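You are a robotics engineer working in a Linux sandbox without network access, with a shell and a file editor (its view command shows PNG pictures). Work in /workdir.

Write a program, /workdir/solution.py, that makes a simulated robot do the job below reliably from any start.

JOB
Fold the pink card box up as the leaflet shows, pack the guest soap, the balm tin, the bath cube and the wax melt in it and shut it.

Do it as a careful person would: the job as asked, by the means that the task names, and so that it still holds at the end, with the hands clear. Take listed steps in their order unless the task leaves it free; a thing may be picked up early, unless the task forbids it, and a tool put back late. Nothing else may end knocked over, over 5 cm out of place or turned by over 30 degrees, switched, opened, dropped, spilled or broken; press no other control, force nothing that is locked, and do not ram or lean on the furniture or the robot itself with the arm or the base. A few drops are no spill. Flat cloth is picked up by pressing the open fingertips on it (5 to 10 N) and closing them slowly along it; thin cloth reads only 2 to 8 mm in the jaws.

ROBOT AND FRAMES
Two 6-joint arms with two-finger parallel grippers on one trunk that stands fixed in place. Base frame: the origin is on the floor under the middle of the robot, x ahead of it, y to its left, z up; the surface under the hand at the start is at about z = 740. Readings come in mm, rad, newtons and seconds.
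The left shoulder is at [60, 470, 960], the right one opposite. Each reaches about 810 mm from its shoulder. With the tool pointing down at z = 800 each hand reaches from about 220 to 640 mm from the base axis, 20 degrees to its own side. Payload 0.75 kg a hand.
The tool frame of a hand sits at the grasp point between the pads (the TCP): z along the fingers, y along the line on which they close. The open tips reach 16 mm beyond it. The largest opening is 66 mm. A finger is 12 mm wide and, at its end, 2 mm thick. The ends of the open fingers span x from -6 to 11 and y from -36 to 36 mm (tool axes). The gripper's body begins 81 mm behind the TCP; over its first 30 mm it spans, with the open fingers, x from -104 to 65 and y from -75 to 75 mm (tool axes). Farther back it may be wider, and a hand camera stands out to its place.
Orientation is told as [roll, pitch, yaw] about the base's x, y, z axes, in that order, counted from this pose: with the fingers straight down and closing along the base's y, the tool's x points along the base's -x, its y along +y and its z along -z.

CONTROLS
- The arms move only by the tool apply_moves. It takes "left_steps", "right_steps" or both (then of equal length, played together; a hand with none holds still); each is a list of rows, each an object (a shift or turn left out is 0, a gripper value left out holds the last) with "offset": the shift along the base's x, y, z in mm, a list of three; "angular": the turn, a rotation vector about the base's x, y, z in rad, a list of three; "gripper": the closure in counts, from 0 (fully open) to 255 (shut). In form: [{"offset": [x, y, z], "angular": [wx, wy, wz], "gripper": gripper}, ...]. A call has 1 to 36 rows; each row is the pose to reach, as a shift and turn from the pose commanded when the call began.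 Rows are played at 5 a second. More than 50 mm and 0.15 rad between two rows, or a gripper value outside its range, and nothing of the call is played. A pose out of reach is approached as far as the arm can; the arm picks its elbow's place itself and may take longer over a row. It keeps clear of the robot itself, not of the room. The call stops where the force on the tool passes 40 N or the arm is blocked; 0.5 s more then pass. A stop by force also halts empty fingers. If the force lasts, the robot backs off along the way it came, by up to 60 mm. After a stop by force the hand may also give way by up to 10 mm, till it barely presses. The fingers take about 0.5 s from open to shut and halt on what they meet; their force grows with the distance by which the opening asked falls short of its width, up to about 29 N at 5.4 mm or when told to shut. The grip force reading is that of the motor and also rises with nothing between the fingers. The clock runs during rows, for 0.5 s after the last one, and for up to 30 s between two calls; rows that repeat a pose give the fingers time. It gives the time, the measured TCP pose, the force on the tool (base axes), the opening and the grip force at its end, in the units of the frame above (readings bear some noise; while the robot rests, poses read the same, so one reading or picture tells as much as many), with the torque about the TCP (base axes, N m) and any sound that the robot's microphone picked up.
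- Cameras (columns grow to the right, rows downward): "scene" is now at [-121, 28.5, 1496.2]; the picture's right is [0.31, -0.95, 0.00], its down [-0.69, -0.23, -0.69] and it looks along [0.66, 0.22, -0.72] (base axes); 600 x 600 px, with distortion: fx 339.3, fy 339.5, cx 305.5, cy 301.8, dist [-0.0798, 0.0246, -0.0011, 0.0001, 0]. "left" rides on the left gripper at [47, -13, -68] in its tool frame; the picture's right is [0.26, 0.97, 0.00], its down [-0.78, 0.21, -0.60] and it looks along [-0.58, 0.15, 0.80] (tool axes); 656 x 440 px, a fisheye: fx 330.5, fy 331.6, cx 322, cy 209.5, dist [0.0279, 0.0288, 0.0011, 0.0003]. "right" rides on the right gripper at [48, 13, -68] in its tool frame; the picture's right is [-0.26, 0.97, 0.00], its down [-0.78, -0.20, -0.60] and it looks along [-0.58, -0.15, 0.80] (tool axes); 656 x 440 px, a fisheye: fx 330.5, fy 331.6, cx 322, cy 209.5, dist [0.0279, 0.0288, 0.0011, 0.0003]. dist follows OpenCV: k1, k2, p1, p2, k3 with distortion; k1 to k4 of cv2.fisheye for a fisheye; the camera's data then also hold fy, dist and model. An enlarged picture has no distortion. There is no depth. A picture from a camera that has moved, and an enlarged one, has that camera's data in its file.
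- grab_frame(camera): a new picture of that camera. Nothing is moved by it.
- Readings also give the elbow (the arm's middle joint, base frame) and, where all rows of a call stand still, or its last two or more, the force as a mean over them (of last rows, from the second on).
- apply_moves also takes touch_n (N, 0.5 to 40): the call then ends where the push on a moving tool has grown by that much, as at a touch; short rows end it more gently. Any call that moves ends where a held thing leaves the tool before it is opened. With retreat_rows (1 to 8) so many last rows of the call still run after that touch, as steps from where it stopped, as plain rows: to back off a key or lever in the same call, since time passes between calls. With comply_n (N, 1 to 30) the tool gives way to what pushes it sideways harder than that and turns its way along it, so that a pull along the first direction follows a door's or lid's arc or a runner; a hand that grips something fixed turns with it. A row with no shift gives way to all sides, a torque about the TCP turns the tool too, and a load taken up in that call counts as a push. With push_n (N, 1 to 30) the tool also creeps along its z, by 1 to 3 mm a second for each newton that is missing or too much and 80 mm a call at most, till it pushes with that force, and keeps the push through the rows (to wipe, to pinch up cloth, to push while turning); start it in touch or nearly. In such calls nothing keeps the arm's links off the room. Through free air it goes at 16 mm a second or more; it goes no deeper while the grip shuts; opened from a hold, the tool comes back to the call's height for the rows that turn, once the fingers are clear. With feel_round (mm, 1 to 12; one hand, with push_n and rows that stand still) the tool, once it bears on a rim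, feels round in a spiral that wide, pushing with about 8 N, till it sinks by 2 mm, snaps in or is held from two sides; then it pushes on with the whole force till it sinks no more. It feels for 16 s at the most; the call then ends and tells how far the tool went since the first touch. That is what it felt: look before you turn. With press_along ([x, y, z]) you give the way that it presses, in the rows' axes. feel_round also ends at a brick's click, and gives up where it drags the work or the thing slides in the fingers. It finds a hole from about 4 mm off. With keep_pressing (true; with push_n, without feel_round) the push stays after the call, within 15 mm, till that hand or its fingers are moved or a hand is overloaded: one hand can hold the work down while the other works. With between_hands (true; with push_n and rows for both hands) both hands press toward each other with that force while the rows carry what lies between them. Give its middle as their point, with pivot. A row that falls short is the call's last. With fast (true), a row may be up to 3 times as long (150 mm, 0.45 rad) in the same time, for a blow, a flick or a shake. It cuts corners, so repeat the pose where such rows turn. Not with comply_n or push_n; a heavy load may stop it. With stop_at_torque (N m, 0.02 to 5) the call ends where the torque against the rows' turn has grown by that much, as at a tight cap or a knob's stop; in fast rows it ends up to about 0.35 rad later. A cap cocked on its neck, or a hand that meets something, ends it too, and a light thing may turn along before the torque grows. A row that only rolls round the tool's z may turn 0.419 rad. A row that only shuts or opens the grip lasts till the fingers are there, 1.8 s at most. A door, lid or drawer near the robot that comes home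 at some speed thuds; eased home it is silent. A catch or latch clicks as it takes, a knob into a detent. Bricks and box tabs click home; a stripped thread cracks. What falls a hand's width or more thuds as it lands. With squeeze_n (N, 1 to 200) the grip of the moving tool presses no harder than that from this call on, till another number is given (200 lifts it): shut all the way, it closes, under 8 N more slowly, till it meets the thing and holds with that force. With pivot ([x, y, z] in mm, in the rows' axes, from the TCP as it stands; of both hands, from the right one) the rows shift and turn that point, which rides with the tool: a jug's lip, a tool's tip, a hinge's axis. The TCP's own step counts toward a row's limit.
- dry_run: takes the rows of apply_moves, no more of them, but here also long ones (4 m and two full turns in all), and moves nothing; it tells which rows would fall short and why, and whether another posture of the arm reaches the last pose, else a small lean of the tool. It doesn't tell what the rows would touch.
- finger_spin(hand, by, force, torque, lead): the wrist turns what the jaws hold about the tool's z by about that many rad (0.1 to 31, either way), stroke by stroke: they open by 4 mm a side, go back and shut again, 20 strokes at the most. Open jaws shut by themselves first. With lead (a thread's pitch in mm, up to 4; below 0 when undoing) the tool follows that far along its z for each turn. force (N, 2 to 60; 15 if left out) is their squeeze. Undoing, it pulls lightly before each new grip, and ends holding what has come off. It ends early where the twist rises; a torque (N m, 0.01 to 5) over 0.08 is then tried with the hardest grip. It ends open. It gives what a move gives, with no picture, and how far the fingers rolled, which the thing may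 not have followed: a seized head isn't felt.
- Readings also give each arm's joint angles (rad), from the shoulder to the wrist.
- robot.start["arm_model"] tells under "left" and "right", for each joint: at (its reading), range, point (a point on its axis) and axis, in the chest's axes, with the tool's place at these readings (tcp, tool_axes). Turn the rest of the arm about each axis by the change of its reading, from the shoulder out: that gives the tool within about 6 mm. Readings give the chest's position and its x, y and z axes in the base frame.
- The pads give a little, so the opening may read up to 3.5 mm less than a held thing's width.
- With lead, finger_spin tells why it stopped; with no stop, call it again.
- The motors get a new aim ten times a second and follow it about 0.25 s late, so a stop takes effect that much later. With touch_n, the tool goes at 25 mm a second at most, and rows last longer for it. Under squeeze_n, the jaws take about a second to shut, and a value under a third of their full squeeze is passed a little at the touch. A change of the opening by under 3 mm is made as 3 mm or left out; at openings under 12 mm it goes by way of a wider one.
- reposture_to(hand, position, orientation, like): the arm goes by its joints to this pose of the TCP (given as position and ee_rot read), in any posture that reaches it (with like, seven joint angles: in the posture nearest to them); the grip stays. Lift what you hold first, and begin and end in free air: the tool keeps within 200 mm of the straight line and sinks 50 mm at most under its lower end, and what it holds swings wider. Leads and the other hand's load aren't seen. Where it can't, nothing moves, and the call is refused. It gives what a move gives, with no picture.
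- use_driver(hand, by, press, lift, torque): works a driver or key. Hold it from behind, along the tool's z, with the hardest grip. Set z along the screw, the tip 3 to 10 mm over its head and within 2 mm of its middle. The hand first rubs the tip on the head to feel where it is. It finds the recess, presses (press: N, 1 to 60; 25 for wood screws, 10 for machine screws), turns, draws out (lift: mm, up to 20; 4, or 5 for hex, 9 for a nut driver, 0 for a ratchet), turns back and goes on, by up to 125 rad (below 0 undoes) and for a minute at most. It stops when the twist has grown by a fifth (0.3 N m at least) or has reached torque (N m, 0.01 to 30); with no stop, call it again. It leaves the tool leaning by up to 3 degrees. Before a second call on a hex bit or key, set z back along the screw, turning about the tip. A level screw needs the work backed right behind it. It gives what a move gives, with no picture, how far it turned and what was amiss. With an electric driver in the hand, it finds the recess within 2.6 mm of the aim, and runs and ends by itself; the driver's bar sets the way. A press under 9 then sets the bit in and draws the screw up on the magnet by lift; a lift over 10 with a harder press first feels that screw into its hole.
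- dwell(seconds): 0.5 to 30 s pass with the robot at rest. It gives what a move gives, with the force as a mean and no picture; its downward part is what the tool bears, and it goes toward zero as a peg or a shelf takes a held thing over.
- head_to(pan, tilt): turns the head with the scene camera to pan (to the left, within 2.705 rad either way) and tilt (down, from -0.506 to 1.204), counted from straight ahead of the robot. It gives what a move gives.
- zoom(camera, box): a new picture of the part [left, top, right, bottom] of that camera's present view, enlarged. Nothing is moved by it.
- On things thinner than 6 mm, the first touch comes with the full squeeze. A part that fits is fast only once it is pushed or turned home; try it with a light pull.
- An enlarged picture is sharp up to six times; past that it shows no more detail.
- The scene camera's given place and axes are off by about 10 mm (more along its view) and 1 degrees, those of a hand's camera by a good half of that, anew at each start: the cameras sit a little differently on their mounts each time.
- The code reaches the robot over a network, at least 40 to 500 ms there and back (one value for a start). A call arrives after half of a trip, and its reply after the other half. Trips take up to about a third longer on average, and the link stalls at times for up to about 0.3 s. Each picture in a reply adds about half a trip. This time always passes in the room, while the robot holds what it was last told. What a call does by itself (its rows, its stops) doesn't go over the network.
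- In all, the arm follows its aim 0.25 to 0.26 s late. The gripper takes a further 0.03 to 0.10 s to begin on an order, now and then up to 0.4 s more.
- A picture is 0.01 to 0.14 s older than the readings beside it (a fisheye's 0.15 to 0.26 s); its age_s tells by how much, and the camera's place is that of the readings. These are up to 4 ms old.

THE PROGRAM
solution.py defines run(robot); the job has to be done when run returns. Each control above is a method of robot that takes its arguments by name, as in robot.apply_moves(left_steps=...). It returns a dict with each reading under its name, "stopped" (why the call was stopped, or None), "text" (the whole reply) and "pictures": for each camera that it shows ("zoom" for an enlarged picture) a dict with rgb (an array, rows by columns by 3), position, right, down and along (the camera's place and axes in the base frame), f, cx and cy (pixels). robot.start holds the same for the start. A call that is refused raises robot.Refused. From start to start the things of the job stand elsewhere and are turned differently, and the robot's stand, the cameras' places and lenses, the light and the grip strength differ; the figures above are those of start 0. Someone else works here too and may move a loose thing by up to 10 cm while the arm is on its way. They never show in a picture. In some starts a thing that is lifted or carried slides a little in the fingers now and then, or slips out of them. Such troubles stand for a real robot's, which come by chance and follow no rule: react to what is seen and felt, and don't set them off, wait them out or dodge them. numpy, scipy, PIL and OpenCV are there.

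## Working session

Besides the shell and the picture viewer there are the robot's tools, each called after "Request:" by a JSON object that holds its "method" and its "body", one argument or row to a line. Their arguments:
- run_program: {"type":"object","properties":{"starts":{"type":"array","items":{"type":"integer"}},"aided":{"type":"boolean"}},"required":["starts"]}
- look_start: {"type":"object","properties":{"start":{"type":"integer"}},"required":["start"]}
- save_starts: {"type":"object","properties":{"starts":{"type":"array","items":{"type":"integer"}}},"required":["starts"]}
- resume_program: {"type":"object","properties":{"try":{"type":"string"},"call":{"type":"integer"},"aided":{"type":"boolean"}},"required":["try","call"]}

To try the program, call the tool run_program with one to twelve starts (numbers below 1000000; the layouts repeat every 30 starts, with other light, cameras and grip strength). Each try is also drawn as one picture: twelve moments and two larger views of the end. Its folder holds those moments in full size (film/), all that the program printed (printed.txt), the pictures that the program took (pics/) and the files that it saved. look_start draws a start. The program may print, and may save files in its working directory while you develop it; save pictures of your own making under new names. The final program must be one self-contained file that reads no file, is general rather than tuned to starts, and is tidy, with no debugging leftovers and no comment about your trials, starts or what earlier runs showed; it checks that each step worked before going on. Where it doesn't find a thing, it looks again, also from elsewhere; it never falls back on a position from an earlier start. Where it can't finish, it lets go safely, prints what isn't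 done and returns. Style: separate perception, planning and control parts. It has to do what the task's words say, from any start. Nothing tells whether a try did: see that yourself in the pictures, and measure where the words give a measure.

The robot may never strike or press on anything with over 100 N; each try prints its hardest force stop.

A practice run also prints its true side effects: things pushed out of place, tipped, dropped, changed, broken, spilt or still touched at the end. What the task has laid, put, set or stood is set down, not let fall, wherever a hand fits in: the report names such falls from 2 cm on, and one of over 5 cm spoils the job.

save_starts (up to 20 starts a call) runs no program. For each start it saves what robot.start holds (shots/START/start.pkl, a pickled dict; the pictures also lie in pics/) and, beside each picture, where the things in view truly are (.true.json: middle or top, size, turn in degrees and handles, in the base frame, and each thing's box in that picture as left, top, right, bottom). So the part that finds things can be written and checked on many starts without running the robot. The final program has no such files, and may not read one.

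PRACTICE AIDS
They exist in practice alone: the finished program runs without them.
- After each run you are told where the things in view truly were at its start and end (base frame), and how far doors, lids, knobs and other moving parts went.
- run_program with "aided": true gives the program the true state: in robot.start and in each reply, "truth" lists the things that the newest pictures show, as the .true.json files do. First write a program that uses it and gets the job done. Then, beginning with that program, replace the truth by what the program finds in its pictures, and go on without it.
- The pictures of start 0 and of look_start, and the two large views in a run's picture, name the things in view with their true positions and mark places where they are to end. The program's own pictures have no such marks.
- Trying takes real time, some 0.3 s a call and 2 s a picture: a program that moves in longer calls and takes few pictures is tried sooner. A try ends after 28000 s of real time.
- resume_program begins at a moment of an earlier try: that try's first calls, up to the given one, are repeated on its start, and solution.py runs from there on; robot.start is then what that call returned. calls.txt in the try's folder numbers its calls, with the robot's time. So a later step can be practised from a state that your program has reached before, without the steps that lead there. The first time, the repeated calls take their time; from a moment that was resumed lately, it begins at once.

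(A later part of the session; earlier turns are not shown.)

```bash
cd /workdir && cat job.py | sed -n 1,420p
```

```text
from vision import *
from plan import *
from core import Motion
'## Control: moves on the carton'
class Hands:
    """Moves that most steps of the job are made of."""
    def __init__(s,robot):
        s.motion=Motion(robot); s.move=s.motion.move; s.arms=s.motion.arms; s.plan=Planner(s.arms); s.eyes=Eyes(robot,s.arms)
        s.carton=Carton((420,-60),0); s.holding={}; s.weight=0
    def look(s,expected=None):
        """Finds the carton anew; the creases that are named have just been moved to about these angles."""
        expected=expected or {}; spans={name:sorted((angle,s.carton.angles[name])) for name,angle in expected.items()}
        s.carton=s.eyes.track(s.carton.bent(expected),{name:(low-15,high+20) for name,(low,high) in spans.items()})
        return s.carton
    def inspect(s,hand,expected):
        """Looks at the crease that is named first, again with the hand out of the way if that hides it."""
        s.look(expected)
        if s.eyes.tracker.doubt[next(iter(expected))]>6: s.park(hand); s.look(expected)
    def travel(s,**goals):
        """Through free air, over the top of the carton, to these poses."""
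        for hand in goals: s.holding.pop(hand,None)
        lifts={hand:s.plan.route(hand,goal,s.carton,goals.get(OTHER[hand]) or s.arms[OTHER[hand]].goal()) for hand,goal in goals.items()}
        rising={hand:[shifted(s.arms[hand].goal(),lifts[hand][0]*UP)] for hand in goals if lifts[hand][0]}
        sinking={hand:[goal] for hand,goal in goals.items() if lifts[hand][1]}
        if rising: s.move(**rising,step=45)
        s.motion.go(**{hand:shifted(goal,lifts[hand][1]*UP) for hand,goal in goals.items()})
        if sinking: s.move(**sinking)
    def park(s,*hands):
        away=[hand for hand in hands if np.linalg.norm(s.arms[hand].goal()[0]-PARKED[hand][0])>40]
        if away: s.travel(**{hand:(*PARKED[hand],s.arms[hand].opening) for hand in away})
    def hold_floor(s,hand,places,force,avoid=(),headroom=70):
        """The fingertips keep the base down till the hand is moved again."""
        if s.holding.get(hand)==places: return
        before=s.carton; spots=before.at('base',[(*place,0) for place in places])
        pose=s.plan.press(hand,spots,[before.raised_parts(),*avoid],headroom)
        s.travel(**{hand:shifted(pose,25*UP)}); s.move(**{hand:[pose,pose]},force={hand:[0*UP,-force*UP]},step=12)
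        s.holding[hand]=places; s.weight=force
        if not s.look().is_near(before,10,5): raise Setback('the carton has moved')
    def work(s,hand,path,loads,step):
        """A stroke whose sideways push is taken up by the hand that holds the base."""
        holder=OTHER[hand]; reactions=[-s.weight*UP-load*[0.6,0.6,0] for load in loads]
        s.move(**{hand:path,holder:[s.arms[holder].goal()]},force={hand:loads,holder:reactions},step=step)
    def make_sure_of_grip(s,hand,thickness=5):
        """Jaws halt at their first touch, so they are shut again till only card is between them."""
        arm=s.arms[hand]; pose=arm.goal()
        for _ in range(3):
            if arm.width>thickness: s.move(**{hand:[opened(pose,arm.width+3),pose]},wait=1)
        log('    grip',hand,arm.width,'lag %.1f'%arm.lag())
        if not 1<arm.width<thickness+4: raise Setback('the jaws missed the card')
    def pinch(s,hand,ready,shut=None,thickness=5):
        """The jaws come to the ready pose along their fingers, and shut there or on the way to another pose."""
        closing=[between(ready,shut,t) for t in shares(5)] if shut else [opened(ready,0)]
        s.travel(**{hand:backed(ready,45)}); s.move(**{hand:[ready,ready,*closing]},step=15,wait=2)
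        s.make_sure_of_grip(hand,thickness)
    def let_go(s,hand):
        pose=opened(s.arms[hand].goal(),s.arms[hand].width+20); s.holding.pop(hand,None)
        s.move(**{hand:[pose,pose,backed(pose,45)]},step=20,squeeze_n=200)
    def carry(s,goal,step,force=None,**poses):
        """The carton goes along with the hands."""
        stops=[s.carton.toward(goal,t) for t in shares(4)]
        s.move(**{hand:[carried(pose,s.carton,stop) for stop in stops] for hand,pose in poses.items()},step=step,force=force,wait=1)
        s.carton=stops[-1]
    def seesaw(s):
        """The right hand presses the raised lid down, which lifts the rest; gives its poses on the way back."""
        carton=s.carton; spot=on_panel('lid',122); low=s.plan.press('right',[carton.bent({'lid':0,'back wall':0}).at('lid',spot)])
        high=touching(carton.at('lid',spot)+HALF_CARD*UP,low[1])
        s.travel(right=shifted(high,15*UP)); s.move(right=[high,low],step=8,wait=1)
        if s.look({'base':9,'lid':11,'back wall':-2}).angles['base']<4: raise Setback('the blank did not rise')
        return [between(low,shifted(high,10*UP),t) for t in shares(8)]
    def take_edge(s,hand,fork,lowering):
        """The jaws close on the lifted edge while the other hand lowers the blank."""
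        path=fork.approach(s.carton); s.carton=s.carton.tilted(0); shut=fork.pose(fork.bent(s.carton,fork.start))
        s.travel(**{hand:path[0]}); s.move(**{hand:path[1:]},step=12)
        s.move(**{hand:[between(path[-1],shut,t) for t in shares(len(lowering))],OTHER[hand]:lowering},wait=1)
        s.make_sure_of_grip(hand)
    def get_clear(s):
        """Both hands let go of the card, back off and leave the view free."""
        for hand in HANDS:
            for action in (s.let_go,s.park):
                try: action(hand)
                except Setback: pass
'## The job, step by step'
class Unfinished(Exception):
    """A step could not be done."""
class Job(Hands):
    station=None
    def achieve(s,what,step,measure,wanted,least,tries=3):
        """Repeats a step till the measure is as wanted; the job cannot go on with less than the least."""
        for _ in range(tries):
            if measure()>=wanted: return
            try: step()
            except Setback as setback: log('  !! SETBACK',setback); s.start_afresh()
        if measure()<least: raise Unfinished(what)
    def start_afresh(s):
        s.get_clear()
        try:
            if s.eyes.room: s.carton=s.eyes.track(s.carton.tilted(0),{name:(-60,100) for name in PANELS if name not in s.eyes.fixed})
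        except Setback: raise Unfinished('finding the carton again') from None
    def bend(s,names,step,wanted,least,tries=3):
        s.achieve('folding the '+' and '.join(names),partial(s.at_station,step),lambda:sum(s.carton.angles_of(names)),wanted,least,tries)
    def off_station(s):
        goal=s.station[0]
        return np.linalg.norm(s.carton.place-goal.place)+3*abs(wrap(s.carton.yaw-goal.yaw))
    def bring_to(s,goal,mover):
        s.station=goal,mover
        s.achieve('moving the carton into reach',partial(mover,goal),lambda:-s.off_station(),-15,-35,tries=6)
    def at_station(s,step):
        """A carton that has been pushed away is brought back first."""
        if s.off_station()>55: s.bring_to(*s.station)
        step()
    def survey(s):
        """Finds the blank and the room, and learns the errors of the arms and cameras from the blank's outline."""
        s.park(*HANDS); s.carton,rough_room=s.eyes.first_look(); s.plan.obstacles=rough_room.obstacles; sightings=[]
        for hand in HANDS:
            seen=[]
            for pose in s.plan.tour(hand,s.carton):
                if len(seen)<6: s.travel(**{hand:pose}); seen+=s.eyes.sight(hand,s.carton)
            s.park(hand); sightings+=seen
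        s.carton=s.eyes.settle(sightings,s.carton); s.plan.obstacles=s.eyes.room.obstacles
    def slide_blank(s,goal):
        """Two fingertips drag the blank, as far apart as it still lies flat."""
        blank=s.carton; goal=blank.toward(goal,48/max(40,abs(wrap(goal.yaw-blank.yaw)))); poses={}
        ahead=[(60,160),(0,110)] if sum(blank.angles_of(FRONT))<15 else [(0,45),(0,20)]
        behind=[(0,-305),(60,-270),(70,-200)] if blank.angles['lid']<6 else [(30,-118),(0,-118)]
        for hand,places in zip(HANDS,(ahead,behind)):
            spots=[spot for spot in blank.at('base',[(*place,0) for place in places]) if spot[0]>s.eyes.room.edge+15]
            poses[hand]=s.plan.press(hand,spots,[blank.raised_parts()],then=lambda pose:[carried(pose,blank,goal)])
        s.travel(**{hand:shifted(pose,25*UP) for hand,pose in poses.items()})
        s.move(**{hand:[pose,pose] for hand,pose in poses.items()},force=dict.fromkeys(HANDS,[0*UP,-4*UP]),step=12)
        s.carry(goal,10,{hand:2.5*unit(carried(pose,blank,goal)[0]-pose[0])-4*UP for hand,pose in poses.items()},**poses)
        s.move(**{hand:[shifted(s.arms[hand].goal(),40*UP)] for hand in HANDS}); s.look()
    def raise_lid(s):
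        """A lid that stands off the table is the handle by which the rest of the blank is lifted."""
        s.hold_floor('left',[(-10,-112),(-10,-100),(-10,-92)],20)
        rest=s.carton.angles['lid']; path,loads,out,down=scoop_stroke(s.carton)
        s.travel(right=shifted(path[0],20*UP+out)); s.move(right=[shifted(path[0],out)],force={'right':down},step=8)
        s.move(right=path[:1],force={'right':loads[0]+down},step=4); s.move(right=path[1:],force={'right':loads[1:]},step=45,wait=2)
        s.move(right=path[-2:4:-1],force={'right':loads[0]},step=25); s.move(right=[shifted(path[5],30*unit(out))])
        s.look({'lid':min(rest+13,24),'back wall':s.carton.angles['back wall']})
    def lift_front(s):
        if s.carton.angles['lid']<11: s.raise_lid()
        s.park('left')
        return s.seesaw()
    def turn_side(s,hand,fork):
        s.move(**{hand:fork.arc(s.carton,fork.start,108)},step=15,wait=1); s.move(**{hand:fork.arc(s.carton,108,56)},step=20)
        s.look({fork.name:56,'lid':20,'base':0}); s.carton=s.carton.tilted(0)
    def raise_sides(s):
        """The left hand folds the far side and lifts the blank by it, so that the right hand gets under the near one."""
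        raised=s.carton.bent({'far side':56}).tilted(22)
        if s.carton.angles['far side']<35:
            lowering=s.lift_front(); far=s.plan.fork('left',s.carton,'far side',[60],(45,52,58),108,[raised])
            s.take_edge('left',far,lowering); s.park('right'); s.turn_side('left',far)
        else:
            far=s.plan.fork('left',s.carton,'far side',[60],[56],56,[raised]); s.pinch('left',far.pose(s.carton,40))
        level=s.carton.bent({'far side':56})
        s.move(left=[far.pose(level.tilted(22*t)) for t in shares(3)],step=20,wait=1)
        s.carton=level.tilted(s.look({'base':22,'lid':20}).angles['base']); near=s.plan.fork('right',s.carton,'near side',(25,45),(45,52,58),108)
        s.take_edge('right',near,[far.pose(level.tilted(22-22*t)) for t in shares(8)])
        s.let_go('left'); s.park('left'); s.turn_side('right',near); s.let_go('right'); s.look({'near side':53})
    def hold_for_sides(s):
        s.hold_floor('right',[(0,-55),(0,-45)],21,[s.carton.at('base',box_points((-150,150),(0,100),(100,200)))])
    def press_side(s,name):
        s.hold_for_sides(); path,loads=s.plan.side(s.carton,name)
        s.travel(left=path[0]); s.work('left',path[1:],loads,12); s.motion.insist('left',path[-1],loads[-1],28)
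        back=path[-2:len(path)//3:-1]; s.work('left',back+[shifted(back[-1],45*UP)],[0*UP],20)
        s.inspect('left',{name:90,**{ear:-38 for ear in PANELS if PANELS[ear][0]==name}})
    def swing_ear(s,hand,name,last):
        path,loads=s.plan.ear(hand,s.carton,name,last); s.pinch(hand,opened(path[0],30))
        s.move(**{hand:path[1:-5]},force={hand:loads[1:-5]},step=15,stop_at_torque=0.9); s.move(**{hand:path[-5:]},step=15)
        s.let_go(hand); s.inspect(hand,{name:0.52*last})
    def fold_front_ear(s,name):
        s.hold_for_sides(); s.swing_ear('left',name,150)
    def hold_for_front(s):
        s.hold_floor('right',[(0,-45)],25,[s.carton.at('base',box_points((-100,100),(-10,100),(110,300)))])
    def crease_front(s):
        """Breaks the three creases of the front, so that it can be rolled."""
        lowering=s.lift_front(); keys=[(16,18,18),(16,80,14),(62,30,6),(32,38,4)]
        fork=s.plan.fork('left',s.carton,'inner wall',[0],[52],100,[s.carton.tilted(0).bent_to(FRONT,key) for key in keys[1:3]])
        s.take_edge('left',fork,lowering); s.carton=s.carton.bent_to(FRONT,keys[0]).bent({'lid':18,'back wall':0})
        s.hold_for_front()
        path=[fork.pose(s.carton.bent_to(FRONT,state)) for state in through(keys,12)]; push=-12*s.carton.axes@[0,cos(20),sin(20)]
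        s.move(left=[fork.pose(s.carton)],force={'left':push},wait=1)
        s.move(left=path[:6],force={'left':push},step=15,wait=1); spy(s); s.move(left=path[6:],step=15,wait=1)
        s.let_go('left'); s.look(dict(zip(FRONT,(26,32,10))))
    def clicks(s): return s.motion.heard.count('click')
    def roll_front(s):
        """Rolls the inner wall over the ears and closes the jaws on the double wall."""
        s.hold_for_front(); path,loads=s.plan.roll(s.carton); arm=s.arms['left']; s.motion.heard=''
        s.travel(left=path[0]); s.move(left=path[1:3],force={'left':loads[:2]},step=12)
        if s.look(dict(zip(FRONT,(60,48,14)))).angles['front wall']<42: raise Setback('the finger slipped off the inner wall')
        s.move(left=path[3:-4],force={'left':loads[2:-4]},step=12)
        s.move(left=path[-4:-2],force={'left':loads[-4:-2]},step=6,wait=1)
        s.move(left=path[-2:],right=[s.arms['right'].goal()],force={'left':loads[-2:],'right':-10*UP},step=6,wait=2)
        for _ in range(4):
            s.move(left=[opened(path[-1],arm.width+3),opened(path[-1],0)],force={'left':loads[-1]},wait=2)
            if arm.width<10.5: break
        log('    width',arm.width); spy(s)
        if arm.width<6.5: raise Setback('the inner wall did not roll in')
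        s.press_wall_home(shifted(path[-1],1.5*s.carton.axes[:,1],0))
    def lock_front(s):
        pose=s.plan.wall_grip(s.carton,s.carton); s.pinch('left',opened(pose,40),thickness=11); s.press_wall_home(pose)
    def press_wall_home(s,pose):
        """With a light grip, so that the inner wall can slide down till its tabs click into their slots."""
        arm=s.arms['left']
        for push in (22,26):
            s.move(left=[pose],force={'left':-8*UP},wait=1,squeeze_n=9); s.move(left=[shifted(pose,-3*UP)],force={'left':-push*UP},wait=3)
            log('    width',arm.width,s.motion.heard)
            if s.clicks()>1: break
            s.move(left=[opened(pose,arm.width+3),pose],wait=2,squeeze_n=200)
        s.move(left=[opened(pose,40),opened(pose,40),shifted(pose,60*UP,40)],squeeze_n=200)
        s.carton=s.carton.bent_to(CORNERS,[90]*4)
        if sum(s.look(LOCKED).angles_of(FRONT))>235: s.carton=s.carton.bent(LOCKED)
    def close_front(s):
        s.bend(FRONT,s.roll_front,235,235,tries=4); s.achieve('locking the front wall',s.lock_front,s.clicks,2,1)
        s.carton=s.carton.bent_to(CORNERS,[90]*4); s.eyes.fixed|={*FRONT,*CORNERS}
    def move_box(s,goal):
        """The left hand takes the box by its front wall and sets it at the goal."""
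        s.park('right'); s.pinch('left',opened(s.plan.wall_grip(s.carton,goal),40),thickness=11)
        s.carry(goal,20,left=s.arms['left'].goal()); s.let_go('left'); s.look()
    def fold_back_ear(s,name):
        """The other hand keeps the back wall down."""
        hand,aside=('left',1) if 'near' in name else ('right',-1); s.park(*HANDS)
        swept=[hand_points(pose) for pose in s.plan.ear(hand,s.carton,name,162)[0]]
        s.hold_floor(OTHER[hand],[(aside*across,-122) for across in (20,35,50)],22,swept,headroom=0); s.swing_ear(hand,name,162)
    def hold_for_back(s):
        s.hold_floor('left',[(0,-45),(0,-35)],20,[s.carton.bent_to(BACK,(75,17)).surface(['lid'])])
    def raise_back(s,with_flap):
        s.hold_for_back(); (ready,shut,*path),loads=s.plan.pull(s.carton,with_flap)
        s.travel(right=shifted(ready,-45*s.carton.frame('flap')[0][:,1])); s.move(right=[ready],step=15)
        s.move(right=[between(ready,shut,t) for t in shares(6)],wait=1); s.make_sure_of_grip('right')
        s.move(right=path,force={'right':loads},step=25); s.let_go('right')
        s.look(dict(zip(BACK,(27,25,50 if with_flap else s.carton.angles['flap']))))
    def fold_wing(s,name,whole):
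        if s.carton.angles[name]<35 and sum(s.carton.angles_of(BACK[:2]))<35: s.raise_back(False)
        s.hold_for_back(); (ready,shut,*path),loads=s.plan.wing(s.carton,name,whole); s.pinch('right',ready,shut)
        s.move(right=path,force={'right':loads},step=15); s.let_go('right')
        s.inspect('right',{name:88,'back wall':3,'lid':6} if whole else {name:56,'lid':s.carton.angles['lid']})
    def packed(s):
        """The treats that lie on the floor of the box."""
        return [name for name,(foot,_) in s.eyes.treats.items() if (np.abs(s.carton.local('base',foot)[:2])<(80,62)).all()]
    def transfer(s,name):
        arm=s.arms['left']; treats=s.eyes.treats; pick,put=s.plan.transfer(s.carton,name,treats)
        s.travel(left=shifted(pick,45*UP)); foot=treats[name][0]
        if not s.eyes.spot_treats([name],foot,40) or np.linalg.norm(treats[name][0]-foot)>8: raise Setback(f'the {name} has moved')
        pick=shifted(pick,treats[name][0]-foot)
        s.move(left=[shifted(pick,30*UP),pick],step=14); s.move(left=[opened(pick,0)],wait=4,squeeze_n=16); log('    held',name,arm.width)
        if arm.width<14: raise Setback(f'the jaws missed the {name}')
        put=opened(put,arm.width+11)
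        s.move(left=[shifted(pick,75*UP,0)],step=35); s.motion.go(left=shifted(put,75*UP,0))
        s.move(left=[shifted(put,12*UP,0)],step=25); s.move(left=[shifted(put,-UP,0)],step=5); log('    put',arm.width,arm.lag())
        s.move(left=[put,put,put,shifted(put,70*UP)],squeeze_n=200)
        treats[name]=s.carton.at('base',[*SLOTS[name],HALF_CARD]),s.carton.yaw
    def find_treats(s):
        """With the scene camera, and with the left hand's for those that are hidden from it."""
        s.park(*HANDS); s.eyes.find_treats(s.look())
        for share in (0,1,0.5):
            missing=[name for name in TREATS if name not in s.eyes.treats]; place=s.carton.centre+share*(s.eyes.room.tray-s.carton.centre)
            if missing: s.travel(left=s.plan.overlook(place,s.carton)); s.eyes.spot_treats(missing,place,150)
    def pack(s):
        """Treats that have come to lie in another one's slot are set right first."""
        s.find_treats(); inside=s.packed(); outside=[name for name in s.eyes.treats if name not in inside]
        for name in inside:
            place=s.carton.local('base',s.eyes.treats[name][0])[:2]
            if any(np.linalg.norm(place-SLOTS[other])<50 for other in outside): s.transfer(name)
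        for name in outside: s.transfer(name)
        s.find_treats()
    def shut(s):
        """The right hand swings the lid over and then backs the box, while the left hand tucks the flap in."""
        carton=s.carton; ahead=carton.axes[:,1]; holding,way=s.plan.tuck(carton); (first,*path),loads=s.plan.swing(carton)
        s.travel(left=shifted(holding,25*UP),right=backed(first,115)); s.move(left=[holding],right=[backed(first,50)],step=15)
        s.move(left=[holding],right=[first],force={'left':-18*UP},step=20)
        s.move(left=[holding],right=path,force={'left':[-18*UP-(load@ahead)*ahead for load in loads],'right':loads},step=15)
        carton=s.look({'back wall':89,'lid':63}); (touch,*tuck),(weight,*loads)=tuck_stroke(carton,*way); out=shifted(holding,50*ahead+8*UP)
        s.move(left=[out,shifted(out,15*ahead+75*UP),shifted(touch,25*UP)],right=path[-1:],force={'right':ahead-5*UP},step=25)
        s.move(left=[touch],force={'left':weight},step=9)
        behind=pushing(carton.bent({'back wall':88}),'back wall',on_panel('back wall',38),path[-1][1])
        s.move(right=[shifted(path[-1],10*UP-10*ahead),shifted(behind,45*UP-25*ahead),shifted(behind,-15*ahead),behind],step=20)
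        for pose,load in zip(tuck,loads):
            s.move(left=[pose],right=[behind],force={'left':load,'right':max(4,-load@ahead)*ahead},step=6,wait=1); spy(s)
        s.move(right=[shifted(behind,20*UP-30*ahead)],step=15); s.move(left=[shifted(tuck[-1],60*UP)],step=15)
        s.carton=carton.bent_to(BACK,(88,92,88)); s.park(*HANDS); s.look({'back wall':88,'lid':92})
    def steps(s):
        yield lambda:s.achieve('finding the blank',s.survey,lambda:bool(s.eyes.room),True,True)
        yield lambda:s.bring_to(front_station(s.eyes.room),s.slide_blank)
        yield lambda:s.bend(['lid'],s.raise_lid,20,16,tries=7)
        yield lambda:s.bend(['near side'],s.raise_sides,40,30,tries=4)
        for end in ('near','far'): yield lambda:s.bend([end+' side'],partial(s.press_side,end+' side'),82,78)
        for end in ('near','far'): yield lambda:s.bend([end+' front ear'],partial(s.fold_front_ear,end+' front ear'),66,55)
        yield lambda:s.bend(FRONT,s.crease_front,45,35,tries=4)
        yield s.close_front
        yield lambda:s.bring_to(back_station(s.eyes.room),s.move_box)
        for end in ('near','far'): yield lambda:s.bend([end+' back ear'],partial(s.fold_back_ear,end+' back ear'),77,70)
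        yield lambda:s.park('right')
        yield lambda:s.bend(BACK[:2],partial(s.raise_back,False),40,35)
        yield lambda:s.bend(['far wing'],partial(s.fold_wing,'far wing',False),42,35)
        for end in ('near','far'): yield lambda:s.bend([end+' wing'],partial(s.fold_wing,end+' wing',True),79,75)
        yield lambda:s.bend(BACK,partial(s.raise_back,True),72,62)
        yield lambda:s.achieve('packing the treats',partial(s.at_station,s.pack),lambda:len(s.packed()),4,4,tries=7)
        yield lambda:s.bend(BACK[:2],s.shut,173,170)
def run(robot):
    job=Job(robot)
    try:
        for step in job.steps(): step()
    except (Unfinished,Setback,robot.Refused) as trouble:
        job.get_clear(); print(f'Not done: {trouble}, and all that comes after it.')
def spy(s): pass
```

```bash
cd /workdir && cat plan.py
```

```text
from carton import *
'## Planning: the shape of the hand, and poses on the carton'
PAD_MIDDLE=2.
'# The edge and the top of the plate that the arms stand on.'
PLATE_X,PLATE_Z=176.,843.
BODY=np.vstack([box_points(*spans) for spans in (((-22,20),(-77,77),(-102,-77)),((-43,12),(-22,22),(-150,-90)),((-120,-62),(-25,25),(-145,-98)),((38,65),(-15,15),(-97,-60)),((-43,25),(-36,36),(-215,-145)))])
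def finger_shape(heights,count):
    """Points on the pad and the back of a finger, which tapers over its last 66 mm."""
    taper=np.minimum(heights/66,1)
    return np.array([(x,y,TIP-height) for height,t in zip(heights,taper) for x in np.linspace(-5-25*t,7+20*t,count) for y in (6.5*t,2+25*t)])
FINGER=finger_shape(np.linspace(0,89,12),3)
FINE_FINGER=finger_shape(np.linspace(0,59.4,41),9)
def finger_points(pose,finger,shape=FINE_FINGER): return (shape+[0,pose[2]/2,0])*[1,finger,1]@pose[1].T+pose[0]
def hand_points(pose,without_tips=0):
    shape=FINGER[FINGER[:,2]<=TIP-without_tips]
    return np.vstack([finger_points(pose,1,shape),finger_points(pose,-1,shape),BODY@pose[1].T+pose[0]])
def off_plate(points): return np.maximum(points[...,0]-PLATE_X,points[...,2]-PLATE_Z)
def leaning(lean,azimuth,yaw):
    """Tool axes with the wrist leaning toward the azimuth."""
    return spin(lean,(-sin(azimuth),cos(azimuth),0))@spin(yaw)@DOWNWARD
PARKED={'left':(np.array([320,430,950.]),leaning(10,90,0)),'right':(np.array([330,-450,930.]),leaning(15,-90,0))}
def fingertip_at(point,R,opening=0,finger=0): return point-R@[PAD_MIDDLE,finger*opening/2,TIP],R,opening
def touching(point,R):
    """The shut fingertips rest on a level surface at this point."""
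    lowest=min(R[2]@[x-PAD_MIDDLE,y,0] for x in (-6,10) for y in (-2,2))
    return fingertip_at(point-lowest*UP,R)
def carried(pose,old,new):
    """The pose that goes along with a carton that is moved."""
    R=new.axes@old.axes.T
    return new.centre+R@(pose[0]-old.centre),R@pose[1],pose[2]
def gap(carton,name,points,beyond=0):
    """How far the points stay off the panel's outer face."""
    local=carton.local(name,points); outline=np.array(PANELS[name][3])
    over=((local[:,:2]>=outline.min(0)-beyond)&(local[:,:2]<=outline.max(0)+beyond)).all(1)
    return -HALF_CARD-local[over,2].max() if over.any() else np.inf
def pushing(carton,name,place,R,opening=0,finger=0,off=0):
    """A finger (both, if 0) bears on the panel's outer face."""
    pose=fingertip_at(carton.at(name,place),R,opening,finger)
    points=np.vstack([finger_points(pose,each) for each in ([finger] if finger else [-1,1])])
    return shifted(pose,(gap(carton,name,points)-off)*carton.normal(name))
def pinching(carton,name,place,pointing,flip):
    """The jaws lie on both faces of a panel and point as nearly as they can in the given way."""
    normal=carton.normal(name)
    return fingertip_at(carton.at(name,place),tool(pointing-normal*(pointing@normal),flip*normal))
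def from_front(carton,slope,lean,flip):
    """Tool axes that point back and down, closing in the plane of the lid's swing."""
    return tool(carton.axes@[tan(lean),-cos(slope),-sin(slope)],flip*carton.axes@[0,-sin(slope),cos(slope)])
def viewing(target,yaw,dip,bank):
    """The hand's camera looks at the target."""
    R=spin(yaw)@turn(np.radians([bank,dip,0]))@DOWNWARD
    return target-R@([47,0,-68]+235*unit([-0.45,0,0.89])),R,OPEN
def gripping(foot,height,yaw,lean,flip,opening):
    """On a treat that stands on this point, with the wrist leaning toward the yaw and the jaws closing across it."""
    along=spin(yaw)[:,0]
    return fingertip_at(foot+(0.3*height+7*sin(lean))*UP,tool(-tan(lean)*along-UP,flip*cross(along,UP)),opening)
'## Planning: the strokes that bend the creases'
'# Card springs back, so each crease is bent well past the angle at which it is to rest.'
class Fork:
    """The jaws slide over the lifted edge of a panel, take it by its faces and turn it."""
    WIDTHS={'far side':51.2,'near side':51.2,'flap':41.9,'inner wall':48.8}
    DEPTH=32
    def __init__(s,name,along,start,lean,flip):
        s.name,s.along,s.start,s.lean,s.flip=name,along,start,lean,flip
    def bent(s,carton,angle):
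        if s.name=='inner wall': return carton.bent_to(FRONT,angle*np.array([0.3,0.35,0.35]))
        return carton.bent({s.name:angle})
    def axes(s,carton):
        """Out from the crease, along it and across the card."""
        x,y=PANELS[s.name][2]
        return np.array([[x,y,0],[-y,x,0],UP])@carton.frame(s.name)[0].T
    def edge(s,carton): return carton.at(s.name,on_panel(s.name,s.WIDTHS[s.name],s.along))
    def pose(s,carton,opening=0,across=0):
        out,along,normal=s.axes(carton); R=tool(-cos(s.lean)*out-sin(s.lean)*along,s.flip*normal)
        return fingertip_at(s.edge(carton)-s.DEPTH*out+across*normal+UP,R,opening)
    def arc(s,carton,first,last,step=12): return [s.pose(s.bent(carton,angle)) for angle in sweep(first,last,step)]
    def approach(s,carton):
        """With open jaws, till the lower finger lies under the edge."""
        bent=s.bent(carton.tilted(0),s.start); slope=s.axes(bent)[0]
        pose=shifted(s.pose(bent,OPEN,OPEN/2-2),s.edge(carton)-s.edge(bent)-UP)
        lowest=min(finger_points(pose,finger)[:,2].min() for finger in (1,-1))
        pose=shifted(pose,max(0,TABLE+1.5-lowest)/slope[2]*slope); out=(s.DEPTH*cos(s.start)+10)*unit(slope*[1,1,0])
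        return [shifted(pose,out+40*UP),shifted(pose,out),pose]
def scoop_stroke(carton):
    """A pad lifts the flap's edge, by friction while it lies flat and from below once it stands off the table.

    Gives the path, its loads, the way out of it and the load that keeps the fingertip down at first."""
    edge=[*on_panel('flap',41.9,-30)[:2],-HALF_CARD]; inward=carton.axes[:,1]
    height=carton.at('flap',edge)[2]-TABLE; back,lid,flap=carton.angles_of(BACK) if height>=7 else (0,0,0)
    tilt,depth,push,down=(5,0,12,4) if height<7 else (30,min(12,height-1),8,0)
    R=tool(sin(tilt)*inward-cos(tilt)*UP,inward); rises=(60-lid)*np.linspace(0,1,11)**1.4
    lifted=[carton.bent_to(BACK,(back+(12-back)*np.tanh(rise/16),lid+rise,flap)) for rise in rises]
    path=[fingertip_at(state.at('flap',edge)+depth*R[:,2],R,OPEN,-1) for state in lifted]
    return path,np.outer(np.interp(rises,[0,20],[push,12]),inward),-(9+depth)*inward,-down*UP
def side_stroke(carton,name,lean,swing,roll):
    """The shut fingertips press a raised side over onto the base."""
    R=leaning(lean,carton.yaw+swing,carton.yaw+roll); angles=sweep(min(carton.angles[name],95),159)
    def pose(angle,off=0): return pushing(carton.bent({name:angle}),name,[PANELS[name][2][0]*np.interp(angle,[50,100],[144,136.5]),25,0],R,off=off)
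    loads=[np.interp(angle,[angles[0],100,135,150],[0,8,10,21])*carton.bent({name:angle}).normal(name) for angle in angles]
    return [pose(angles[0],10)]+[pose(angle) for angle in angles],loads
def ear_stroke(carton,name,last,out,pointing,flip):
    """The jaws take an ear from above and swing it round.

    A front ear is got over the slot by leaning its side out, a back ear over the lid's corner by a pull upward.
    Keys: ear, side, rise of the hand and load upward."""
    side=PANELS[name][0]; place=[PANELS[side][2][0]*131.5,PANELS[name][2][1]*(78.2+out),0]
    first,upright=carton.angles[name],min(carton.angles[side],89); leant=min(upright-4,80)
    keys=[(first,upright,0,0)]
    if 'front' in name: keys+=[(max(first,55),leant,2,0),(110,leant,2,0)]
    elif first<20: keys+=[(first+5,upright,4,7),(25,upright,4,7),(50,upright,2,0)]
    keys+=[(last,upright,2,0),(last,upright,2,0),(last-50,upright,2,0)]; states=keys[:1]+through(keys,13)
    path=[shifted(pinching(carton.bent_to((name,side),state),name,place,pointing,flip),state[2]*UP) for state in states]
    return path,[state[3]*UP for state in states]
def roll_stroke(carton,lean,flip):
    """The inner finger curls the front over the ears, the outer one stands the wall up, and both close on it.

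    Keys: the three creases, tilt of the hand, slack of the outer finger, loads back and down, and the inner finger's place."""
    keys=np.array([(*carton.angles_of(FRONT),42,60,0,0,31),(60,48,14,42,40,5,3,33),(82,55,22,38,20,2,6,38),(88,68,30,20,14,1,6,41),(89,84,33,5,8,1,6,43),(89,95,42,-4,4,1,7,44),(89,95,60,-8,1,0,9,44),(90,75,105,-8,-6,-3,0,42)])
    def pose(state,off=0):
        bent=carton.bent_to(FRONT,state); tilt,slack=state[3:5]; R=from_front(carton,90-tilt,lean,-flip); closing=-flip*R[:,1]
        wide=pushing(bent,'inner wall',on_panel('inner wall',state[7]),R,OPEN,-flip,off)
        spare=gap(bent,'front wall',finger_points(wide,flip),np.interp(slack,[0,10],[4,150]))-slack
        too_low=(TABLE+9-finger_points(wide,flip)[:,2].min())/max(0.3,closing[2])
        spare=np.clip(max(spare/max(0.3,closing@bent.normal('front wall')),too_low),0,OPEN)
        return shifted(wide,closing*spare/2,OPEN-spare)
    states=[a+(b-a)*t for a,b in zip(keys,keys[1:]) for t in shares(2)]
    return [pose(keys[0],10)]+[pose(state) for state in states],[carton.axes@[0,-state[5],-state[6]] for state in states]
def pull_stroke(carton,with_flap,slack,lean,flip):
    """The jaws take the flap and crease the lid and the back wall by a pull; then they may fold the flap.

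    Keys: back wall, lid, flap, and loads ahead and up."""
    back,lid,flap=carton.angles_of(BACK); fork=Fork('flap',0,0,lean,flip)
    keys=[(back,max(lid,45-back-flap),flap,0,0),(18,52,slack,2,6),(45,40,slack,1,8),(72,24,slack,1,9)]
    keys+=[(30,68,slack,1,-4),(22,16,105,0,0),(36,30,58,0,0)] if with_flap else [(32,28,slack,0,0)]
    start=carton.bent_to(BACK,keys[0]); states=through(keys,12)
    ready=shifted(fork.pose(start,OPEN,OPEN/2-5),fork.edge(carton)-fork.edge(start))
    return [ready]+[fork.pose(carton.bent_to(BACK,state)) for state in [keys[0]]+states],[carton.axes@[0,*state[3:]] for state in states]
def wing_stroke(carton,name,whole,lean,flip):
    """The jaws take a wing by its end and turn it; then they may lay the lid on the table and press the wing over.

    Keys: the lid's rise (%), wing, roll and lean of the hand, opening, and loads inward and down."""
    sign=PANELS[name][2][0]; place=[sign*122,-244.6,0]; back,lid,now=carton.angles_of([*BACK[:2],name])
    lift=max(0,54-back-lid) if back+lid>30 else 0; lid+=lift
    def pose(state):
        rise,angle,roll,slant,opening=state[:5]
        bent=carton.bent({'back wall':back*max(0,0.013*rise-0.3),'lid':lid*rise/100,name:angle}); axes=bent.bent({name:roll}).frame(name)[0]
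        R=tool(axes@[-sign*sin(slant),cos(slant),0],flip*axes[:,2])
        return pushing(bent,name,place,R,opening,-flip) if opening else fingertip_at(bent.at(name,place),R)
    keys=[(100,now,now,lean,0,0,0),(100,95,95,lean,0,0,0)]
    if whole: keys+=[(0,105,105,100,0,0,4),(0,120,120,103,0,1,6),(0,125,112,103,12,4,10),(0,135,102,100,24,4,13),(0,148,95,97,30,3,15),(0,162,92,95,30,3,20),(0,162,92,95,30,3,20),(0,125,90,95,30,0,0),(0,92,90,95,34,0,0)]
    else: keys+=[(100,115,115,lean,0,0,0),(100,62,62,lean,0,0,0)]
    states=through(keys,14); lifted=carton.bent({'lid':lid})
    ready=shifted(pose(keys[0]),carton.at(name,place)-lifted.at(name,place)+min(13,2*lift)*lifted.normal(name),44)
    return [ready]+[pose(state) for state in [keys[0]]+states],[carton.axes@[-sign*state[5],0,-state[6]] for state in states]
def swing_stroke(carton,lean,roll):
    """The shut fingertips push low on the lid till it hangs over the box.

    Keys: back wall, lid, slope of the hand, and loads ahead and up."""
    keys=[(*carton.angles_of(BACK[:2]),20,0,0),(45,38,22,4,1),(77,42,26,5,-1),(89,47,30,6,-3),(89,63,35,4,-5)]
    def pose(state,off=0):
        level,down=cos(state[2]),sin(state[2])
        R=tool(carton.axes@[sin(lean)*level,cos(lean)*level,-down],carton.axes@[0,down,level])@spin(roll)
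        return pushing(carton.bent_to(BACK[:2],state),'lid',on_panel('lid',72,-45*np.radians(lean)),R,off=off)
    states=through(keys,8)
    return [pose(keys[0],6)]+[pose(state) for state in states],[carton.axes@[0,*state[3:]] for state in states]
def tuck_stroke(carton,lean,flip):
    """One finger folds the flap in and then meets the front wall, while the other presses the lid down flush.

    Keys: back wall, lid, flap, and loads back and down."""
    keys=[(*carton.angles_of(BACK),0,3),(88,65,70,3,3),(88,66,88,7,3),(88,68,106,10,3),(88,74,106,10,4),(88,80,104,10,5)]
    def folding(state):
        bent=carton.bent_to(BACK,state)
        poses=[pushing(bent,'flap',on_panel('flap',27),from_front(carton,slope,lean,flip),38,-flip) for slope in range(90,40,-2)]
        return min(poses,key=lambda pose:abs(gap(bent,'lid',finger_points(pose,flip),20)))
    def pressing(angle,slope): return pushing(carton.bent_to(BACK,(88,angle)),'lid',on_panel('lid',120),from_front(carton,slope,lean,flip),38,flip)
    path=[folding(state) for state in keys]+[pressing(81,75),pressing(84,90),pressing(92,92)]
    return path,[carton.axes@[0,-back,-down] for *_,back,down in keys+[(0,5),(0,5),(0,8)]]
'## Planning: the choice of stations, postures and routes'
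FLIPS=(1,-1)
ROLLS=(0,90,180,270)
LIFTS=(0,30,60,100,150)
SLOTS={'guest soap':(-40,-33),'balm tin':(40,-30),'bath cube':(40,27),'wax melt':(-40,27)}
def front_station(room):
    """Where the left hand reaches the sides and the front, between the robot, the tray and the leaflet."""
    yaw=35 if room.edge>275 else 30; ahead,left,_=Carton((0,0),yaw).surface().max(0)
    return Carton((min(max(room.edge+100,375),room.leaflet-ahead-4),min(-40,room.tray_right-left-12)),yaw)
def back_station(room):
    """Where the right hand reaches the back wall, the wings and the flap."""
    return Carton((410,min(0,room.tray_right-150)),-22)
class Planner:
    """Chooses among the ways to hold the hand the one that keeps best clear."""
    def __init__(s,arms): s.arms=arms; s.obstacles=np.zeros((0,3))
    def margin(s,hand,poses,tree,floor):
        arm=s.arms[hand]; postures=[arm.joints_for(pose) for pose in poses]
        if np.abs(np.diff(postures,axis=0)).max()>2: return -100
        worst=min(30,150*min(map(arm.chain.room,postures)))
        for pose in poses:
            if worst<=floor: break
            points=hand_points(pose,without_tips=20); nearest=tree.query(points,distance_upper_bound=40)[0].min()
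            worst=min(worst,2*off_plate(points).min(),2.5*(points[-len(BODY):,2].min()-TABLE-3),1.5*(nearest-4))
        return worst
    def best(s,hand,options,poses_for,cost,avoid=()):
        """The option whose poses keep farthest from joint limits and obstacles, less its cost."""
        tree=cKDTree(np.vstack([s.obstacles,hand_points(s.arms[OTHER[hand]].goal()),*avoid])); top,chosen=-np.inf,None
        for price,option in sorted((cost(*option),option) for option in options):
            floor=max(top+price,-3)
            if floor>=30: break
            margin=s.margin(hand,poses_for(*option),tree,floor)
            if margin>floor: top,chosen=margin-price,option
        if chosen is None: raise Setback(f'the {hand} hand has no room')
        log('  plan',hand,chosen,'margin %.0f'%(top+cost(*chosen)))
        return chosen
    def route(s,hand,end,carton,other_pose):
        """How far to rise before a free move and to come down after it, so that the hand keeps clear."""
        arm=s.arms[hand]; start=arm.goal(); tree=cKDTree(np.vstack([s.obstacles,hand_points(other_pose)])); top,chosen=-np.inf,None
        for lifts in sorted(product(LIFTS,LIFTS),key=sum):
            first,last=(arm.joints_for(shifted(pose,lift*UP)) for pose,lift in zip((start,end),lifts))
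            if any(lift and arm.chain.room(q)<0.05 for lift,q in zip(lifts,(first,last))): continue
            postures=np.linspace(first,last,int(np.abs(last-first).max()/0.15)+8)
            points=np.stack([hand_points((*arm.true_pose(q),max(start[2],end[2])))[::2] for q in postures])
            nearest=np.min([carton.distance(points),tree.query(points,distance_upper_bound=40)[0],points[...,2]-TABLE,off_plate(points)+15],0)
            from_ends=np.minimum(*(np.linalg.norm(points-points[i],axis=2) for i in (0,-1)))
            score=(nearest-np.minimum(22,8+0.25*from_ends)).min()
            if score>top: top,chosen=score,lifts
            if top>0: break
        if top<-4: log('  !! route',hand,chosen,round(top))
        return chosen
    def tour(s,hand,blank):
        """Poses from which the hand's camera sees the blank, in postures that differ as much as they can."""
        arm=s.arms[hand]; tree=cKDTree(s.obstacles); middle=15 if hand=='left' else -135; poses=[]
        for yaw,dip,bank,x,y in product(range(-180,180,30),(-10,10,30),(-30,0,30),(-60,40),(-60,60)):
            pose=viewing(blank.at('base',[x,middle+y,0]),yaw,dip,bank); points=hand_points(pose)
            if arm.room_at(pose)>0.2 and points[:,0].min()>PLATE_X-20 and points[:,2].min()>TABLE+70 and tree.query(points,distance_upper_bound=70)[0].min()>60: poses.append(pose)
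        postures=np.array([arm.joints_for(pose) for pose in poses]); chosen=[postures[:,5].argmax()]
        for _ in range(9): chosen.append(np.linalg.norm(postures[:,None]-postures[chosen],axis=2).min(1).argmax())
        return [poses[i] for i in sorted(chosen[:6],key=lambda i:postures[i,5])+chosen[6:]]
    def overlook(s,place,carton):
        """A pose from which the left hand's camera sees the table round this place."""
        def pose(yaw,dip): return viewing(place+40*UP,yaw,dip,0)
        return pose(*s.best('left',product(range(-90,91,30),(10,25)),lambda *option:[pose(*option)]*2,lambda yaw,dip:-0.1*dip,[carton.surface()]))
    def press(s,hand,spots,avoid=(),headroom=70,then=lambda pose:[]):
        """A pose for the shut fingertips on one of the spots, the first ones preferred."""
        outward=90 if hand=='left' else -90
        def pose(i,lean,swing,roll): return touching(spots[i]+HALF_CARD*UP,leaning(lean,outward+swing,outward+swing+roll))
        options=[option for option in product(range(len(spots)),(0,20,30,38),(-60,-30,0,30,60),ROLLS) if option[1] or not option[2]]
        return pose(*s.best(hand,options,lambda *option:[pose(*option),shifted(pose(*option),headroom*UP),*then(pose(*option))],lambda i,lean,*_:2*i+0.09*lean,avoid))
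    def fork(s,hand,carton,name,alongs,starts,last,later=()):
        """A grip on the lifted edge that can turn the panel to its last angle and follow it into the later states."""
        def poses(*option):
            fork=Fork(name,*option)
            return fork.approach(carton)+fork.arc(carton.tilted(0),fork.start,last,25)+[fork.pose(state) for state in later]
        return Fork(name,*s.best(hand,product(alongs,starts,range(-35,36,7),FLIPS),poses,lambda along,start,lean,flip:0.14*abs(lean)+0.35*start))
    def stroke(s,hand,make,options,cost,entry=lambda pose:[]):
        """The best of the strokes that make gives for these options."""
        def poses(*option):
            path=make(*option)[0]
            return entry(path[0])+path[::2]
        return make(*s.best(hand,options,poses,cost))
    def side(s,carton,name):
        return s.stroke('left',partial(side_stroke,carton,name),product((10,20),(90,60,30),range(0,360,30)),lambda lean,swing,roll:0.17*lean-0.05*swing)
    def ear(s,hand,carton,name,last):
        away=unit((carton.at(name,on_panel(name,0))-s.arms[hand].chain.shoulder)*[1,1,0])
        def make(out,lean,swing,flip): return ear_stroke(carton,name,last,out,tan(lean)*spin(swing)@away-UP,flip)
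        options=product((45,34),(0,10,20,30),range(-120,121,40),FLIPS)
        return s.stroke(hand,make,options,lambda out,lean,swing,flip:0.26*lean+0.02*abs(swing)-0.5*(out-45),lambda pose:[backed(pose,45,30),opened(pose,30)])
    def roll(s,carton):
        return s.stroke('left',partial(roll_stroke,carton),product((-20,-10,0,10,20),FLIPS),lambda lean,flip:0.35*abs(lean),lambda pose:[shifted(pose,70*UP)])
    def wall_grip(s,carton,goal):
        """A pinch on the locked front wall that can take the box to the goal."""
        def pose(lean,flip): return pinching(carton,'front wall',[0,103.5,3.5],carton.axes@[tan(lean),0,-1],flip)
        return pose(*s.best('left',product((0,-15,15),FLIPS),lambda *option:[pose(*option),carried(pose(*option),carton,goal)],lambda lean,flip:0.17*abs(lean)))
    def pull(s,carton,with_flap):
        options=product((0,10,20,30),(-30,-15,0,15,30),FLIPS)
        return s.stroke('right',partial(pull_stroke,carton,with_flap),options,lambda slack,lean,flip:0.17*abs(lean)+0.2*abs(slack-carton.angles['flap']))
    def wing(s,carton,name,whole):
        leans=(18,25,35) if sum(carton.angles_of(BACK[:2]))>30 else (60,80,100)
        return s.stroke('right',partial(wing_stroke,carton,name,whole),product(leans,FLIPS),lambda lean,flip:-0.1*lean,lambda pose:[backed(pose,45)])
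    def swing(s,carton):
        def cost(lean,roll): return 0.17*abs(lean)-3*min(12,carton.distance(hand_points(swing_stroke(carton,lean,roll)[0][0],30)).min())
        return s.stroke('right',partial(swing_stroke,carton),product((-45,-30,-15),(240,270,300)),cost)
    def tuck(s,carton):
        """A pose that holds the front wall down, and the lean and flip with which the same hand then tucks the flap in."""
        def holding(*way): return touching(carton.at('base',[0,78,53]),from_front(carton,42,*way))
        hanging=carton.bent_to(BACK,(88,55,50))
        way=s.best('left',product((-15,0,15),FLIPS),lambda *way:[holding(*way)]+tuck_stroke(hanging,*way)[0][::2],lambda lean,flip:0.17*abs(lean))
        return holding(*way),way
    def transfer(s,carton,name,treats):
        """The poses at which a treat is picked up and put down in its slot."""
        *sides,height=TREATS[name]; foot,yaw=treats[name]; slot=carton.at('base',[*SLOTS[name],HALF_CARD])
        others=[place+box_points(*[(-side/2,side/2) for side in TREATS[other][:2]],(0,TREATS[other][2]),6)@spin(angle).T for other,(place,angle) in treats.items() if other!=name]
        tree=cKDTree(np.vstack([carton.surface(),*others]))
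        def poses(turned,facing,lean,flip):
            width=sides[0 if turned%180==90 else 1]
            return gripping(foot,height,yaw+turned,lean,flip,min(OPEN,width+22)),gripping(slot,height,carton.yaw+facing,lean,flip,width+10)
        def cost(turned,facing,lean,flip):
            pick,put=poses(turned,facing,lean,flip); tips=np.vstack([finger_points(pose,finger) for pose in (pick,put) for finger in FLIPS])
            return 0.4*lean+put[2]/2-4*min(6,tree.query(tips)[0].min())
        turns=[turned for turned in range(0,360,30 if name=='balm tin' else 90) if turned%180!=90 or sides[0]<52]
        options=product(turns,(90,180),(0,10,20),FLIPS)
        return poses(*s.best('left',options,lambda *option:[shifted(pose,rise*UP) for pose in poses(*option) for rise in (0,70)],cost,[tree.data]))
```

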